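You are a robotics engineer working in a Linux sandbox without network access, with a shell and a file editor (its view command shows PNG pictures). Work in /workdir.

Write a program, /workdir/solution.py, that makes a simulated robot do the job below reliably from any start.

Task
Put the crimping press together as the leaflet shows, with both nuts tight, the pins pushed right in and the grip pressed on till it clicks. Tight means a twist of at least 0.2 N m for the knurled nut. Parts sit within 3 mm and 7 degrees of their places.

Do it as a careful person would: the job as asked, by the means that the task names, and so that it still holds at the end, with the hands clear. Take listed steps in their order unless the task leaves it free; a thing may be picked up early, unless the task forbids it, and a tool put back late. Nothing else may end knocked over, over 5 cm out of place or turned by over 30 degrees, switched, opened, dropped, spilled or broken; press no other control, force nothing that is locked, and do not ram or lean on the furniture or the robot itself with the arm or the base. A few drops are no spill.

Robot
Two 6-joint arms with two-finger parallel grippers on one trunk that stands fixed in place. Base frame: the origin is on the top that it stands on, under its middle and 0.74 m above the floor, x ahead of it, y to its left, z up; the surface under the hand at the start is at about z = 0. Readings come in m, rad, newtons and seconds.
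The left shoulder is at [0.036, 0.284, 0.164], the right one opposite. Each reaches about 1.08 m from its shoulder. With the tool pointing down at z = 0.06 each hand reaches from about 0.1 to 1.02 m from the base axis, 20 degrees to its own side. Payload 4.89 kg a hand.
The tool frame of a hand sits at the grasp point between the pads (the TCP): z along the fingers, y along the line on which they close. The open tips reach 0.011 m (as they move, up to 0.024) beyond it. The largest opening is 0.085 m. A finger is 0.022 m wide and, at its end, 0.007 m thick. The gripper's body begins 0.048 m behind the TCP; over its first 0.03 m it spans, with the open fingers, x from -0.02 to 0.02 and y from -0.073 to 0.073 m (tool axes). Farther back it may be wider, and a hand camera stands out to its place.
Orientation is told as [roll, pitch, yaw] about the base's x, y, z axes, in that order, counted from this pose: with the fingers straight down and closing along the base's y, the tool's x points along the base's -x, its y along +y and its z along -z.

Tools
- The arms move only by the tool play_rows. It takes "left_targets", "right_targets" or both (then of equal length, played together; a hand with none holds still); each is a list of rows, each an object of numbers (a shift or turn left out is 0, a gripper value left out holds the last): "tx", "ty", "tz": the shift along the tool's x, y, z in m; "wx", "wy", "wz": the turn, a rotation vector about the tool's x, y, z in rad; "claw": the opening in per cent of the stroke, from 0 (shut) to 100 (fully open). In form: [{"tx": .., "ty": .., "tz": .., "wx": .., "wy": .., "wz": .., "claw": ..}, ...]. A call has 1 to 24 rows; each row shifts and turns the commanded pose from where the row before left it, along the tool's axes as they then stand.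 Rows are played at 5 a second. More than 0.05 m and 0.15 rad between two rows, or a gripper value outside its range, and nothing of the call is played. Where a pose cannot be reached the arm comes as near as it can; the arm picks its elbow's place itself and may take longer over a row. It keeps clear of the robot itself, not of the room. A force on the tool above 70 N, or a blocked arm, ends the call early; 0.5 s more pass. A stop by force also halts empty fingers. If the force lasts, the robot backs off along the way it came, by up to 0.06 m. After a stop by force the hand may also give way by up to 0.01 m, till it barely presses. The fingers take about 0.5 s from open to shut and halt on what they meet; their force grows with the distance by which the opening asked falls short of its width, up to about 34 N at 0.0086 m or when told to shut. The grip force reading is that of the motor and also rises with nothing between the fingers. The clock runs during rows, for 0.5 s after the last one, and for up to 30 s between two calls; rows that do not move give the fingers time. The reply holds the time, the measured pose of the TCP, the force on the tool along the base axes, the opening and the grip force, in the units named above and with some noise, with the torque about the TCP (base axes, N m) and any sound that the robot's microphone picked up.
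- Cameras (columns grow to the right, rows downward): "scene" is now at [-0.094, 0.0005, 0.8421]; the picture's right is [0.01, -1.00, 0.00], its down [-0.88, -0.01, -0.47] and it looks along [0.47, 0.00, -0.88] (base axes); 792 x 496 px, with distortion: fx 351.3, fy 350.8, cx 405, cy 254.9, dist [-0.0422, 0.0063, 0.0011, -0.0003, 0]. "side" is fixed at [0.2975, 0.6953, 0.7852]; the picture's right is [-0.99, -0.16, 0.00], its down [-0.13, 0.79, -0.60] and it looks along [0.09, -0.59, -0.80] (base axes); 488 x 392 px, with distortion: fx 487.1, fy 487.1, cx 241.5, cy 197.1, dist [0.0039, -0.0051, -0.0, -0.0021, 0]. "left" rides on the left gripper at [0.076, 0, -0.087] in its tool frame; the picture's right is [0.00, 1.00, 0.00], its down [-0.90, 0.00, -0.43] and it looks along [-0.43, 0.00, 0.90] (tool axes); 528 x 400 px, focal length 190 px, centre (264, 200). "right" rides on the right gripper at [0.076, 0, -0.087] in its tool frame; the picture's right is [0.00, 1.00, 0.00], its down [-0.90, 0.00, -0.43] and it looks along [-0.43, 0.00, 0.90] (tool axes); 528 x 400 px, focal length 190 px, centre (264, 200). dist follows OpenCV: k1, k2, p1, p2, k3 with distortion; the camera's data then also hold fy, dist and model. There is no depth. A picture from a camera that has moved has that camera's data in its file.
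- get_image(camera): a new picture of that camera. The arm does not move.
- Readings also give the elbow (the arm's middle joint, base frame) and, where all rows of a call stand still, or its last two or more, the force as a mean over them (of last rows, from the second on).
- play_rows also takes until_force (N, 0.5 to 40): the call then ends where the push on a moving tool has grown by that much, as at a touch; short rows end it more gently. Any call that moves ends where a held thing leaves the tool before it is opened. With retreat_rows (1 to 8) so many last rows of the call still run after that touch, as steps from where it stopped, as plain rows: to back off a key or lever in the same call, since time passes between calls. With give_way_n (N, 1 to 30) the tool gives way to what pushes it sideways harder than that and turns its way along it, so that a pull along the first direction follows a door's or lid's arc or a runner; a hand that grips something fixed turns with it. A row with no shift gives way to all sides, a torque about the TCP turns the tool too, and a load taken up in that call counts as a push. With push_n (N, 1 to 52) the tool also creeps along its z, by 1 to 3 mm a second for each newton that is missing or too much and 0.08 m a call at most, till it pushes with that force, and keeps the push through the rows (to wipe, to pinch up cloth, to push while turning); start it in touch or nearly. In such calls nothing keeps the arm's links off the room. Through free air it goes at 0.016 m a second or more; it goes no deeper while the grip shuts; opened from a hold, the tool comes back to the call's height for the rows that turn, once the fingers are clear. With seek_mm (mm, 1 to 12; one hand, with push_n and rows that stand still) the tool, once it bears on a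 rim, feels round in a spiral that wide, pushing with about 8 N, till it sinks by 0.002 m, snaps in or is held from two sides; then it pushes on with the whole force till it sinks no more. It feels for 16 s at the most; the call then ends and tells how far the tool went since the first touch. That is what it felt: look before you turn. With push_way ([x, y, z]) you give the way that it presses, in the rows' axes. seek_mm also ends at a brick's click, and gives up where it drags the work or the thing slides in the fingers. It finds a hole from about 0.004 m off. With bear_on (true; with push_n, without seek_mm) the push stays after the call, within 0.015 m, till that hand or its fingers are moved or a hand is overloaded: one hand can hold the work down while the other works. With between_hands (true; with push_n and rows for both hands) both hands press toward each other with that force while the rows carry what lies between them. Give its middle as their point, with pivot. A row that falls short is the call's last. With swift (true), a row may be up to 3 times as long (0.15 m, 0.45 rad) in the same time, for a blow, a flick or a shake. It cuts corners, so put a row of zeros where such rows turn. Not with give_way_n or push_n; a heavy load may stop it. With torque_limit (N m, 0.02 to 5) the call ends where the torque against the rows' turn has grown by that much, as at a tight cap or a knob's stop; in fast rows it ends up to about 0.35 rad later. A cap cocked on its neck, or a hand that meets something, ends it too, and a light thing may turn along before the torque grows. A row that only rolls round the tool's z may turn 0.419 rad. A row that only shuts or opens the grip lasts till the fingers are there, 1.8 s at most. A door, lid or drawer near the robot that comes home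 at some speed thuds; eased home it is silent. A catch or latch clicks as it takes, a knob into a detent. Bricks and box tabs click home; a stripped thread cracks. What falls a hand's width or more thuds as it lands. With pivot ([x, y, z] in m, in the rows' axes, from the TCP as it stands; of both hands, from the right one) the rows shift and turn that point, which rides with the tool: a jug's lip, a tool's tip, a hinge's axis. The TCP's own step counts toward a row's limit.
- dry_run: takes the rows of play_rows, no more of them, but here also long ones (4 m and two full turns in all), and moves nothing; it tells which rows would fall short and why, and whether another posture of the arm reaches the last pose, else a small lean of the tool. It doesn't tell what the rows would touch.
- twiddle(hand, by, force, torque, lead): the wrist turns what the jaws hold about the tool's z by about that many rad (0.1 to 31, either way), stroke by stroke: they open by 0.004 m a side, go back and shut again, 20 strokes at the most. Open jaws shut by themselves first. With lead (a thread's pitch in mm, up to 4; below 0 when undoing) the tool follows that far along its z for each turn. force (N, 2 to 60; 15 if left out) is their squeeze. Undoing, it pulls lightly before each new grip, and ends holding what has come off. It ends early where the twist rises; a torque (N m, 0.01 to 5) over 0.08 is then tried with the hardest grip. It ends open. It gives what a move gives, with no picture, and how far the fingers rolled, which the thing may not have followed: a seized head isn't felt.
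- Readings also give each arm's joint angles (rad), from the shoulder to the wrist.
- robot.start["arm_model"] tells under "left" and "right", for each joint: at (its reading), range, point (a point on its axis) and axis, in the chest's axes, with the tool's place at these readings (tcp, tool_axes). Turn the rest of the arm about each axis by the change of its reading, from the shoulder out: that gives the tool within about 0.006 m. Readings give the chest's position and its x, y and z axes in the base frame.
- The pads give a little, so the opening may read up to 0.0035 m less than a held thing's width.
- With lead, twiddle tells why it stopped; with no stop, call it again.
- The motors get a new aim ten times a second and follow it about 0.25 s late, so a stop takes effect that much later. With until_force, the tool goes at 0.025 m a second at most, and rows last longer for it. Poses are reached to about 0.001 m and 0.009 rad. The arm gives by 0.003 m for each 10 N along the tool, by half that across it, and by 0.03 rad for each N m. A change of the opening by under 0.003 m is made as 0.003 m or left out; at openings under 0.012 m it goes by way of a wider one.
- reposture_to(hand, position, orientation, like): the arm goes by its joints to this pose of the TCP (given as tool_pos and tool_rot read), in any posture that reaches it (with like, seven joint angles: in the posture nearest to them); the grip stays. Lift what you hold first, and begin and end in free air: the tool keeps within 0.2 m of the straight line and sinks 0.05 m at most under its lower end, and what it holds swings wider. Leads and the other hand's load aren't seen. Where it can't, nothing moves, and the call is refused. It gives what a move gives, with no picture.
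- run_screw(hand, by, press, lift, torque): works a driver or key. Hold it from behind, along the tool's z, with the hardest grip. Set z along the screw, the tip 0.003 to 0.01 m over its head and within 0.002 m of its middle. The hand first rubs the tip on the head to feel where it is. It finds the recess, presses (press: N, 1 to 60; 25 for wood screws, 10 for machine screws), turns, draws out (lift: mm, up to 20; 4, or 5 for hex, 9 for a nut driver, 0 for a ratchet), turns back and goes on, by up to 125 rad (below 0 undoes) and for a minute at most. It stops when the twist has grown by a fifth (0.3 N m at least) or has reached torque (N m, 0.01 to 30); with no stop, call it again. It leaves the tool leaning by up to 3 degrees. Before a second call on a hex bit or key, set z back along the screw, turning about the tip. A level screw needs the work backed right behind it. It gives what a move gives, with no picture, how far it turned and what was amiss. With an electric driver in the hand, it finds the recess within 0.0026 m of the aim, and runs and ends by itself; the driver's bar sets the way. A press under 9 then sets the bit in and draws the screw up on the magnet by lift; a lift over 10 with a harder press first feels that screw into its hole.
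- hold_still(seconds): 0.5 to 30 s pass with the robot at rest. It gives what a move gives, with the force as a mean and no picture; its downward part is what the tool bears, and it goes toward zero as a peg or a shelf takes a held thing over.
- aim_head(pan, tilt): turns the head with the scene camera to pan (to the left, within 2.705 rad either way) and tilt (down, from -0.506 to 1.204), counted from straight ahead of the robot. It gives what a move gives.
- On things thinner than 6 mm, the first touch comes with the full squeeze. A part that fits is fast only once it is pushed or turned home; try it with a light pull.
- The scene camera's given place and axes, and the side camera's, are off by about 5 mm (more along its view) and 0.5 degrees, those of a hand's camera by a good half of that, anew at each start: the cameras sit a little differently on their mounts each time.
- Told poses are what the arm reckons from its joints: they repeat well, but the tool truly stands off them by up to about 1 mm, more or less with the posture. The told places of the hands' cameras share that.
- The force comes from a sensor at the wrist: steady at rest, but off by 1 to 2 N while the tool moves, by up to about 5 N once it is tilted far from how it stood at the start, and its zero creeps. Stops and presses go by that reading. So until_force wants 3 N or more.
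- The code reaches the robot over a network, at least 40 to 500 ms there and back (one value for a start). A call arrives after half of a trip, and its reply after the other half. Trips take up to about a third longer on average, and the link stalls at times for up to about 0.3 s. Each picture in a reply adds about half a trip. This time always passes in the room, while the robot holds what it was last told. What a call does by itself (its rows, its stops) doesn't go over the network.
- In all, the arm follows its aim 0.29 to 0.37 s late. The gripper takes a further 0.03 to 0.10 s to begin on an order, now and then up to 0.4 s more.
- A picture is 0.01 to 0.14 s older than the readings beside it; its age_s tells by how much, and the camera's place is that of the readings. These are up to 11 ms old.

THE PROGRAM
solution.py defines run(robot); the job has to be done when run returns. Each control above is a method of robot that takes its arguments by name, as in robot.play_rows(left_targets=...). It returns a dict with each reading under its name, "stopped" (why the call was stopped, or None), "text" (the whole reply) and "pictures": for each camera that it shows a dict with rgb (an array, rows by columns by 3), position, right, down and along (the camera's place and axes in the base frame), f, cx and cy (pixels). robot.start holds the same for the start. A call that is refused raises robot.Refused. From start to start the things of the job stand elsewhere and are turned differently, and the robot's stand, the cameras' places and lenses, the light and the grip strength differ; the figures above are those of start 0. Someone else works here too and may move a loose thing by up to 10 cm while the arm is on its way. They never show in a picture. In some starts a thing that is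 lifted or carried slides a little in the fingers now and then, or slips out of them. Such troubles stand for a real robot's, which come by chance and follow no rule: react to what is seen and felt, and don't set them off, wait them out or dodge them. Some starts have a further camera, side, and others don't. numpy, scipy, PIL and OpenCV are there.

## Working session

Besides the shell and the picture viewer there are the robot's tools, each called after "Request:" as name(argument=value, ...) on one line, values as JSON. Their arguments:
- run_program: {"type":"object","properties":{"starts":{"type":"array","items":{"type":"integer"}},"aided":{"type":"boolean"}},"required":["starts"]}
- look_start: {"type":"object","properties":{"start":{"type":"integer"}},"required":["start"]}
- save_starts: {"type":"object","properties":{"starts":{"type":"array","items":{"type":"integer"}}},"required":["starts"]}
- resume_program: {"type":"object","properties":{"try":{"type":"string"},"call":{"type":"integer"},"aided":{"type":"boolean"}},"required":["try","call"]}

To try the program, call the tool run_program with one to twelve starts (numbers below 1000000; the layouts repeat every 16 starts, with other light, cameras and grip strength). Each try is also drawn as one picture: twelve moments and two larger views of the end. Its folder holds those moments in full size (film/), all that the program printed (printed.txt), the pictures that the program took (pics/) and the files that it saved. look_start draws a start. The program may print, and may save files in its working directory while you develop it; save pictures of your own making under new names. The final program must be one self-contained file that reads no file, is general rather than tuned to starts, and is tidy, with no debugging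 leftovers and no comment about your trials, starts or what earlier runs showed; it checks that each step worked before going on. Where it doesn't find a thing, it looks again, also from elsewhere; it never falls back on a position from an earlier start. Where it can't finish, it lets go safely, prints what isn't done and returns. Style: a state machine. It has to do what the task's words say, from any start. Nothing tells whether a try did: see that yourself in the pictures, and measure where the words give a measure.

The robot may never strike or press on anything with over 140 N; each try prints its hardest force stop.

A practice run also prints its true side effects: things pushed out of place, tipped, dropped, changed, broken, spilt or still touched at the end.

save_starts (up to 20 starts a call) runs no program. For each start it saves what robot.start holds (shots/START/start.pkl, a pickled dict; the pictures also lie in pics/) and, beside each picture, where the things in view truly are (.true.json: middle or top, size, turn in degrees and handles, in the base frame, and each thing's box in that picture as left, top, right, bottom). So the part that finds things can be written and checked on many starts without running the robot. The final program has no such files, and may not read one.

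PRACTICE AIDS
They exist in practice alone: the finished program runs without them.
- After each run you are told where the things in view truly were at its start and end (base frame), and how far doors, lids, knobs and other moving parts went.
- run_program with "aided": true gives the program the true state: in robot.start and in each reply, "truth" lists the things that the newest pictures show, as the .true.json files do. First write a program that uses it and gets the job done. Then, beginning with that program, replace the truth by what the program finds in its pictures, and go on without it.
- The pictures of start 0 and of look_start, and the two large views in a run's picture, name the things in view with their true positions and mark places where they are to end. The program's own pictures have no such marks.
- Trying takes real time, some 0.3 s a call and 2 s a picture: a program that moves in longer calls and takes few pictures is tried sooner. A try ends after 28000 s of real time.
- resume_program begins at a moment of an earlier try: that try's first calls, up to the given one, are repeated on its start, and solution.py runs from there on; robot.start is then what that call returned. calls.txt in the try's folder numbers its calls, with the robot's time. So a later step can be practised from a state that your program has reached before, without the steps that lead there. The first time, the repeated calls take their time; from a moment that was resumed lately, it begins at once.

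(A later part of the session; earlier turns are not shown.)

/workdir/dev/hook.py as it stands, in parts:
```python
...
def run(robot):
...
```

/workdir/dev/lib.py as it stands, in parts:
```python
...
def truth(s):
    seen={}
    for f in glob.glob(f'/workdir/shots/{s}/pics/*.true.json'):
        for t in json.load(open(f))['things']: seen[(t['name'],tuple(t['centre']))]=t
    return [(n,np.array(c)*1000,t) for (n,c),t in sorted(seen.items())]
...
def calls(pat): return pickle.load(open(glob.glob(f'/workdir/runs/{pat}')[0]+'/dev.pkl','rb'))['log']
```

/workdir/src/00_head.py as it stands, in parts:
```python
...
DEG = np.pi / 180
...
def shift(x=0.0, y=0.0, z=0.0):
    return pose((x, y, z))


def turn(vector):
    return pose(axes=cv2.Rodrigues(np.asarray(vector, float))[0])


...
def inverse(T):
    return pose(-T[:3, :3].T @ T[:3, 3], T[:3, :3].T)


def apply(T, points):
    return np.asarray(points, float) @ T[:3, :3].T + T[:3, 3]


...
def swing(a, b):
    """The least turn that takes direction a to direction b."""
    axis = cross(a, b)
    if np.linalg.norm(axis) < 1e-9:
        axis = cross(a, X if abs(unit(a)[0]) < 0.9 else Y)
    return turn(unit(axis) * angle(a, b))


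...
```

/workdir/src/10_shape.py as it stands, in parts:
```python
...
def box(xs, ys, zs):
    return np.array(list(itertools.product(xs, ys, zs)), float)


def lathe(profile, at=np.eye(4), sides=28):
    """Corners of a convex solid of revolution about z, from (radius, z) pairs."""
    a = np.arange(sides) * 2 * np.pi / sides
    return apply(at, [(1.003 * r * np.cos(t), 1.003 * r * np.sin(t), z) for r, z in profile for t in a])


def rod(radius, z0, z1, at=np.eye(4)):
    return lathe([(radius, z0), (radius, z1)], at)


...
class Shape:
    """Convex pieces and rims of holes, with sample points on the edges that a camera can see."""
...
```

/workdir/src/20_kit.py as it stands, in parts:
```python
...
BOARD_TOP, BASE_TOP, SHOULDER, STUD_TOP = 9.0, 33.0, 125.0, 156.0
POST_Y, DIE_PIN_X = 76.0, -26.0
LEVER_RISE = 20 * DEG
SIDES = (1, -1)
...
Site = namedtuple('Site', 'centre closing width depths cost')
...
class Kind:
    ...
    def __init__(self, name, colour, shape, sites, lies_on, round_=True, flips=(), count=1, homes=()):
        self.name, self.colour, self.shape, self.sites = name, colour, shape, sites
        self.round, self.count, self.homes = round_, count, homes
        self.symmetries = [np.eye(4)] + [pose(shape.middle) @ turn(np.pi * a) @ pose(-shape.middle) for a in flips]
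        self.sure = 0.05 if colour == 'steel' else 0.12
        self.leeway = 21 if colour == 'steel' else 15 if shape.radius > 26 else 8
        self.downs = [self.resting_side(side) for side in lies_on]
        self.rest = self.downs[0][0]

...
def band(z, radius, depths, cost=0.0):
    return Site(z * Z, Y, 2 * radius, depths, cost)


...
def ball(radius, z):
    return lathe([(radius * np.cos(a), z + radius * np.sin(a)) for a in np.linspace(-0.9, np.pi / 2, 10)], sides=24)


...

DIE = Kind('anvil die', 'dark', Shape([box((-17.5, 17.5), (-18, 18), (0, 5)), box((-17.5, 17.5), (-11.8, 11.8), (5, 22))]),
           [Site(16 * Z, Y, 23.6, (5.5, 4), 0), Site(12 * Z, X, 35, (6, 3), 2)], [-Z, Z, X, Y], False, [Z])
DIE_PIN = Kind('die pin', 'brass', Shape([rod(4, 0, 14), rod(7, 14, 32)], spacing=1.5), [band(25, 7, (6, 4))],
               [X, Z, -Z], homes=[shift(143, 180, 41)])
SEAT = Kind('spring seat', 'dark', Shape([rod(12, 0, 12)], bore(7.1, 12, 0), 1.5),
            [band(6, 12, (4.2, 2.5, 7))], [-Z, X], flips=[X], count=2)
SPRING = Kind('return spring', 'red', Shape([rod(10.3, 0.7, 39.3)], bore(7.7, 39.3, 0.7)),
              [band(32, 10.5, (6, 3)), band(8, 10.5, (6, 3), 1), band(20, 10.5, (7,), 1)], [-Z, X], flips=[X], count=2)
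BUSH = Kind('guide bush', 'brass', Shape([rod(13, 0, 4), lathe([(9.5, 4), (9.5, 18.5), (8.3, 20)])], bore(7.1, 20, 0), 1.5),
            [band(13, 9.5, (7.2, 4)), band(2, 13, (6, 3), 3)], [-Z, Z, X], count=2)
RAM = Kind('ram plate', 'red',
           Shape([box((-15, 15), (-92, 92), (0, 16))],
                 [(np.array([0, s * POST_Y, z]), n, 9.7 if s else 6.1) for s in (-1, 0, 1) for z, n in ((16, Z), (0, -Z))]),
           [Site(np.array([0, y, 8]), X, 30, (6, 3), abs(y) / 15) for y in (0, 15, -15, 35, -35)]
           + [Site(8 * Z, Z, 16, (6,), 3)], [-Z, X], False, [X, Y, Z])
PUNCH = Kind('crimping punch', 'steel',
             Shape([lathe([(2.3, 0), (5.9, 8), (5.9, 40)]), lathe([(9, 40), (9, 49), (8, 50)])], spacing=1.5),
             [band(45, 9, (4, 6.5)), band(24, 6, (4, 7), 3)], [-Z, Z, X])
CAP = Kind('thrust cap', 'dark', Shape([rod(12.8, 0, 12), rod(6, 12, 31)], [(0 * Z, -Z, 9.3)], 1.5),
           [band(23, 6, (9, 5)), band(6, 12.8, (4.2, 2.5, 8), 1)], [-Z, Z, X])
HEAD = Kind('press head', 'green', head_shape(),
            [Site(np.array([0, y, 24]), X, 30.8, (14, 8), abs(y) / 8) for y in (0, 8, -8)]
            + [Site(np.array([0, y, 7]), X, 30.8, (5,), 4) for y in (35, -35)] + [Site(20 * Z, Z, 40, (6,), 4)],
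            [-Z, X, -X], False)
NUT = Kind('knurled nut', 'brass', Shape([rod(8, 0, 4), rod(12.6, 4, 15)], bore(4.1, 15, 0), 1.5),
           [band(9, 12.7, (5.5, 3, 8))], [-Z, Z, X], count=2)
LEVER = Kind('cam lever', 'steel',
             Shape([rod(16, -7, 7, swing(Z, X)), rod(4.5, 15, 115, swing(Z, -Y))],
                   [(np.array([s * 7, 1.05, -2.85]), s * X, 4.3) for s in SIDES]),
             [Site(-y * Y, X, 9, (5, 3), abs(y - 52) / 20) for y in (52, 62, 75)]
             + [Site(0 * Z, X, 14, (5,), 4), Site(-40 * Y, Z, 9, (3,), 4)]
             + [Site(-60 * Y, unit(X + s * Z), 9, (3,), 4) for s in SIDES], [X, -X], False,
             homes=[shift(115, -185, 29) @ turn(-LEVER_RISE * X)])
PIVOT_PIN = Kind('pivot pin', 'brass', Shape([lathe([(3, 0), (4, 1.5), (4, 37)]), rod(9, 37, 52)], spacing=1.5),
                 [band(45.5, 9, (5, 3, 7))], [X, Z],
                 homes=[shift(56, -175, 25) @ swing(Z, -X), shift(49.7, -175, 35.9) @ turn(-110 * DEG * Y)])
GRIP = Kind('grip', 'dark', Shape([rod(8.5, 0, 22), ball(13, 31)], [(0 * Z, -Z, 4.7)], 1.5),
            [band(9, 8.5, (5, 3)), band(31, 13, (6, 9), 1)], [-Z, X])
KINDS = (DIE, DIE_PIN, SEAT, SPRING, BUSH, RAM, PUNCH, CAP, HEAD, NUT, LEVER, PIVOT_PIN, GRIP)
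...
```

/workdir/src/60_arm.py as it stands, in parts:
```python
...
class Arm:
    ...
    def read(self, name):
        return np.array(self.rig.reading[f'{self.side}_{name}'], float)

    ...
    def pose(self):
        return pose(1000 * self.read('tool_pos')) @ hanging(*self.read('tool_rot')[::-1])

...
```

```bash
cd /workdir; cp -r src tmp/src_v1
python3 - <<'E'
import re
def sub(f,a,b,n=1):
    s=open(f).read(); assert s.count(a)>=1,(f,a); open(f,'w').write(s.replace(a,b) if n==0 else s.replace(a,b,n))
K='src/20_kit.py'
sub(K,"Shape([box((-17.5, 17.5), (-18, 18), (0, 5)), box((-17.5, 17.5), (-11.8, 11.8), (5, 22))])","Shape([box((-18, 18), (-18, 18), (0, 5)), box((-18, 18), (-12, 12), (5, 22))])")
sub(K,"[Site(16 * Z, Y, 23.6, (5.5, 4), 0), Site(12 * Z, X, 35, (6, 3), 2)]","[Site(16 * Z, Y, 24, (5.5, 4), 0), Site(12 * Z, X, 36, (6, 3), 2)]")
sub(K,"lathe([(3, 0), (4, 1.5), (4, 37)]), rod(9, 37, 52)]","lathe([(1.8, 0), (3.3, 1.3), (4, 3.5), (4, 36)]), rod(9, 36, 52)]")
sub(K,"[band(45.5, 9, (5, 3, 7))]","[band(45, 9, (5, 3, 7))]")
sub(K,"rod(8.5, 0, 22), ball(13, 31)","rod(9, 0, 22), ball(13, 31)")
sub(K,"band(9, 8.5, (5, 3))","band(9, 9, (5, 3))")
sub(K,"        self.sure = 0.05 if colour == 'steel' else 0.12\n","        self.sure, self.plain = (0.05, 0.15) if colour == 'steel' else (0.12, 0.3)\n")
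E
cat > src/25_steps.py <<'E'


# ---------------------------------------------------------------- the leaflet

def variants(kind, T, step=15):
    """The poses in which a part looks just as it does in T."""
    spins = np.arange(0, 360, step) if kind.round else [0]
    return np.array([T @ S @ turn(a * DEG * Z) for S in kind.symmetries for a in spins])


class Step:
    """A part's place in the press frame, the way in which it goes there, and over how long a run.

    It meets a rim at the start of the run, and at the further distances `rims` from its place.  It may be
    let go `drop` short of its place, and held with the tool up to `lean` off the vertical.
    """

    def __init__(self, kind, place, run, rims=(), way=-Z, drop=0.0, lean=50 * DEG, push=6.0):
        self.kind, self.place, self.run, self.way, self.entries = kind, place, run, way, (run, *rims)
        self.drop, self.lean, self.push = drop, lean, push

    def places(self, frame):
        return variants(self.kind, frame @ self.place)


class Rest(Step):
    """Setting a part down on the board, turned any way, in order to take it anew."""

    def __init__(self, kind, spot, down):
        lying = swing(down, -Z) @ pose(-kind.shape.middle)
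        super().__init__(kind, spot @ shift(z=-apply(lying, kind.shape.corners)[:, 2].min()) @ lying, 15, lean=60 * DEG)
        self.spot, self.yaws = spot, [0] if kind.round and abs(down[2]) > 0.99 else range(0, 360, 30)

    def places(self, frame):
        return np.vstack([variants(self.kind, frame @ self.spot @ turn(yaw * DEG * Z) @ inverse(self.spot) @ self.place)
                          for yaw in self.yaws])


def on_posts(kind, z, **more):
    return [Step(kind, shift(0, s * POST_Y, z), STUD_TOP - z, [SHOULDER - z], **more) for s in SIDES]


PIVOT_Z = 152.2
LEVER_PLACE = shift(z=PIVOT_Z + 3) @ turn(-LEVER_RISE * X)
LEAFLET = [Step(DIE, shift(z=BASE_TOP), 39, way=X, lean=25 * DEG, push=7),
           Step(DIE_PIN, shift(DIE_PIN_X, 0, 19), 14, push=20),
           *on_posts(SEAT, 33, drop=62),
           *on_posts(SPRING, 45, drop=45),
           *on_posts(BUSH, 85, drop=10),
           Step(RAM, shift(z=89), STUD_TOP - 89, [SHOULDER - 89, 16], lean=15 * DEG),
           Step(PUNCH, shift(z=64.5), 40, drop=12),
           Step(CAP, shift(z=107.5), 7),
           Step(HEAD, shift(z=SHOULDER), STUD_TOP - SHOULDER, lean=15 * DEG),
           *on_posts(NUT, 139),
           Step(LEVER, LEVER_PLACE, 24, lean=95 * DEG, push=4),
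           Step(PIVOT_PIN, shift(20.6, 0, PIVOT_Z) @ swing(Z, -X), 36, way=X, push=7),
           Step(GRIP, LEVER_PLACE @ shift(y=-92) @ swing(Z, -Y), 23, way=LEVER_PLACE[:3, 1], push=21)]
E
grep -n "heard" runs/013_start5/calls.txt | head -3; python3 - <<'E'
exec(open('/workdir/dev/lib.py').read())
for c in calls('013_start5'):
    if 'heard' in c[3]: print(c[3])
import collections
print(collections.Counter(l for r in ('007_start5','009_start5','012_start5') for c in calls(r) for l in c[3].split('\n') if l.startswith(('stopped','heard','note'))))
print([c[3] for c in calls('007_start5') if 'seek_mm' in c[2]][0])
print(json.load(open('/workdir/shots/0/pics/000_scene.true.json'))['things'][:3])
E
```

```text
clock: 631.0
left_tool_pos: [0.4585, 0.3992, 0.3413]
left_tool_rot: [0.004, -0.002, 0.007]
left_wrist_force: [-0.2, -1.5, 0.2]
left_wrist_torque: [0.2, -0.04, 0.01]
left_opening: 0.0852
left_grasp_force: 0.1
left_joint angles: [-0.288, -0.278, 0.0, 1.82, 1.546, 1.574, -0.281]
left_elbow: [-0.0491, 0.38, 0.5731]
right_tool_pos: [0.3213, -0.0544, 0.2106]
right_tool_rot: [0.004, 0.187, 1.573]
right_wrist_force: [-0.2, -15.7, 6.9]
right_wrist_torque: [-0.24, -0.06, 0.01]
right_opening: 0.018
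right_grasp_force: 34.6
right_joint angles: [0.724, -0.003, 0.0, 1.906, 1.777, 1.709, -0.84]
right_elbow: [0.0541, -0.416, 0.5889]
right joints allow a turn about the tool's z of: [3.84, -2.094]
chest position: [-0.0, 0.0001, 0.164]
chest axes: [[1.0, 0.0, 0.0001], [0.0, 1.0, 0.0001], [-0.0001, -0.0001, 1.0]]
head pan, tilt: [0.312, 1.096]
heard: snap
Counter({"stopped in row 7 (left hand): the force on the tool changed by as much as was asked; the commanded pose now lies on the row's line, as far along as the tool got": 5, 'stopped in row 2 (left hand): it sank and bears again, or is held from two sides; the commanded pose is now the measured one': 2, "stopped in row 6 (left hand): the force on the tool changed by as much as was asked; the commanded pose now lies on the row's line, as far along as the tool got": 2, "stopped in row 3 (right hand): the force on the tool changed by as much as was asked; the commanded pose now lies on the row's line, as far along as the tool got": 2, 'stopped: the twist at the wrist rose to the torque asked for': 2, "stopped in row 11 (left hand): the force on the tool changed by as much as was asked; the commanded pose now lies on the row's line, as far along as the tool got": 1, "stopped in row 5 (left hand): the force on the tool changed by as much as was asked; the commanded pose now lies on the row's line, as far along as the tool got": 1, "stopped in row 6 (right hand): the force on the tool changed by as much as was asked; the commanded pose now lies on the row's line, as far along as the tool got": 1, "stopped in row 5 (right hand): the force on the tool changed by as much as was asked; the commanded pose now lies on the row's line, as far along as the tool got": 1, "stopped in row 7 (right hand): the force on the tool changed by as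 much as was asked; the commanded pose now lies on the row's line, as far along as the tool got": 1, "stopped in row 4 (right hand): the force on the tool changed by as much as was asked; the commanded pose now lies on the row's line, as far along as the tool got": 1, 'stopped in row 2 (right hand): it sank and bears again, or is held from two sides; the commanded pose is now the measured one': 1})
clock: 167.7
left_tool_pos: [0.3203, 0.1114, 0.1069]
left_tool_rot: [0.0, -0.005, -0.002]
left_wrist_force: [-0.1, -0.8, 0.3]
left_mean force: [1.93, 1.55, 3.97]
left_wrist_torque: [-0.04, -0.04, 0.01]
left_opening: 0.0236
left_grasp_force: 35.0
left_joint angles: [0.534, -0.072, 0.0, 2.299, 2.231, 1.574, 0.532]
left_elbow: [0.0312, 0.4289, 0.5881]
right_tool_pos: [0.4601, -0.3986, 0.3404]
right_tool_rot: [-0.005, -0.003, 0.003]
right_wrist_force: [-0.1, -0.4, 0.0]
right_mean force: [-0.37, -0.23, 0.07]
right_wrist_torque: [0.04, 0.01, -0.02]
right_opening: 0.0852
right_grasp_force: 0.1
right_joint angles: [-0.286, -0.276, 0.0, 1.822, 1.553, 1.574, -0.29]
right_elbow: [-0.049, -0.381, 0.5731]
left joints allow a turn about the tool's z of: [3.491, -2.443]
the left tool went since the first touch: [0.0001, 0.0005, 0.0]
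chest position: [-0.0, 0.0001, 0.164]
chest axes: [[1.0, 0.0, 0.0], [0.0, 1.0, 0.0], [0.0, 0.0, 1.0]]
head pan, tilt: [0.312, 1.096]
stopped in row 2 (left hand): it sank and bears again, or is held from two sides; the commanded pose is now the measured one
[{'name': 'anvil die', 'centre': [0.225, 0.086, 0.02], 'size': [0.036, 0.036, 0.022], 'yaw': 84.0, 'tilt': 0, 'foot_top_z': [0.009, 0.031], 'box': [364, 292, 381, 309]}, {'name': 'die pin', 'centre': [0.463, 0.215, 0.057], 'size': [0.014, 0.014, 0.032], 'yaw': -90.0, 'tilt': 0, 'foot_top_z': [0.041, 0.073], 'box': [325, 208, 331, 216]}, {'name': 'spring seat', 'centre': [0.222, 0.377, 0.015], 'size': [0.024, 0.024, 0.012], 'yaw': -91.0, 'tilt': 0, 'foot_top_z': [0.009, 0.021], 'box': [251, 296, 263, 306]}]
```

```bash
cd /workdir; python3 - <<'E'
exec(open('/workdir/dev/lib.py').read())
import collections
d=collections.defaultdict(set)
for s in range(16):
    for n,c,t in truth(s): d[n].add(tuple(t['size']))
K={k.name:k for k in KINDS}
for n,v in d.items(): print(n, sorted(v)[:4], np.ptp(K[n].shape.corners,axis=0) if n in K else '')
for s in range(16):
    print(s, [(n[:14],c.round().astype(int).tolist(),t['tilt']) for n,c,t in truth(s) if t['tilt']>3 and n not in('cam lever',)])
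E
grep -rh "stopped" runs/00[2-4]*/printed.txt | cut -c1-250 | sort | uniq -c | head -20
```

```text
anvil die [(0.036, 0.036, 0.022)] [36. 36. 22.]
cam lever [(0.032, 0.014, 0.131)] [ 14.   131.05  32.1 ]
crimping punch [(0.018, 0.018, 0.05)] [18.05 18.05 50.  ]
die pin [(0.014, 0.014, 0.032)] [14.04 14.04 32.  ]
guide bush [(0.026, 0.026, 0.02)] [26.08 26.08 20.  ]
knurled nut [(0.026, 0.026, 0.015)] [25.28 25.28 15.  ]
pivot pin [(0.018, 0.018, 0.052)] [18.05 18.05 52.  ]
press head [(0.184, 0.031, 0.04)] [ 30.8 184.   40. ]
ram plate [(0.184, 0.03, 0.016)] [ 30. 184.  16.]
return spring [(0.022, 0.021, 0.04)] [20.66 20.66 38.6 ]
spring seat [(0.024, 0.024, 0.012)] [24.07 24.07 12.  ]
thrust cap [(0.026, 0.026, 0.031)] [25.68 25.68 31.  ]
0 [('crimping punch', [537, 283, 7], 85), ('knurled nut', [200, -133, 10], 18), ('pivot pin', [350, -140, 25], 91)]
1 [('knurled nut', [199, -205, 9], 17), ('pivot pin', [350, -240, 25], 91)]
2 [('pivot pin', [350, -240, 25], 91), ('spring seat', [203, 80, 11], 34)]
3 [('pivot pin', [350, -240, 25], 91), ('ram plate', [348, 321, 16], 9)]
4 [('pivot pin', [300, -240, 25], 91), ('ram plate', [310, 339, 15], 4), ('return spring', [484, 262, 11], 90)]
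5 [('pivot pin', [350, -140, 25], 91)]
6 [('knurled nut', [194, -249, 13], 90), ('pivot pin', [350, -240, 25], 91), ('spring seat', [203, 90, 12], 33)]
7 [('pivot pin', [350, -240, 25], 91), ('thrust cap', [194, -410, 19], 22)]
8 [('pivot pin', [350, -240, 25], 91), ('return spring', [179, -169, 11], 90)]
9 [('knurled nut', [196, -236, 13], 90), ('knurled nut', [200, -190, 11], 40), ('pivot pin', [350, -190, 25], 91)]
10 [('anvil die', [199, 94, 17], 22), ('pivot pin', [350, -290, 25], 91)]
11 [('knurled nut', [201, -265, 11], 39), ('pivot pin', [350, -240, 25], 91)]
12 [('pivot pin', [350, -240, 25], 91)]
13 [('knurled nut', [200, -283, 10], 18), ('pivot pin', [350, -240, 25], 91), ('spring seat', [204, 128, 12], 37)]
14 [('pivot pin', [350, -140, 25], 91), ('ram plate', [402, 428, 16], 6)]
15 [('knurled nut', [199, -145, 9], 17), ('pivot pin', [350, -140, 25], 91), ('return spring', [174, 132, 11], 90)]
      1 base t=48.3 p=[277.4 -65.1  57.1] rot=[-0.011, 0.002, 2.807] F=[-0.5, -0.2, 1.2] M=[0.04, -0.06, 0.03] open=0.0 g=17.9 stop=stopped in row 7 (left hand): the force on the tool changed by as much as was asked; the commanded pose now lies on the row's 
      1 board t=65.5 p=[234.6 -29.3  33. ] rot=[-0.01, 0.002, 2.807] F=[0.2, 0.0, 0.9] M=[0.01, 0.03, 0.02] open=0.0 g=17.3 stop=stopped in row 8 (left hand): the force on the tool changed by as much as was asked; the commanded pose now lies on the row's lin
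      1 dict_keys(['stopped', 'text', 'right hand would fall short', 'pictures'])
      1 pin_a [ 0.356 -0.273  0.081] [0.0003 0.0035 0.0472] stopped in row 7 (right hand): the force on the tool passed its limit at 116 N (the readings are from after the stop); the commanded pose is now the measured one
      1 post t=40.5 p=[320.6  11.  179. ] rot=[-0.01, 0.002, 2.807] F=[-0.4, 0.2, 1.0] M=[-0.02, -0.05, 0.03] open=0.0 g=17.2 stop=stopped in row 8 (left hand): the force on the tool changed by as much as was asked; the commanded pose now lies on the row's l
```

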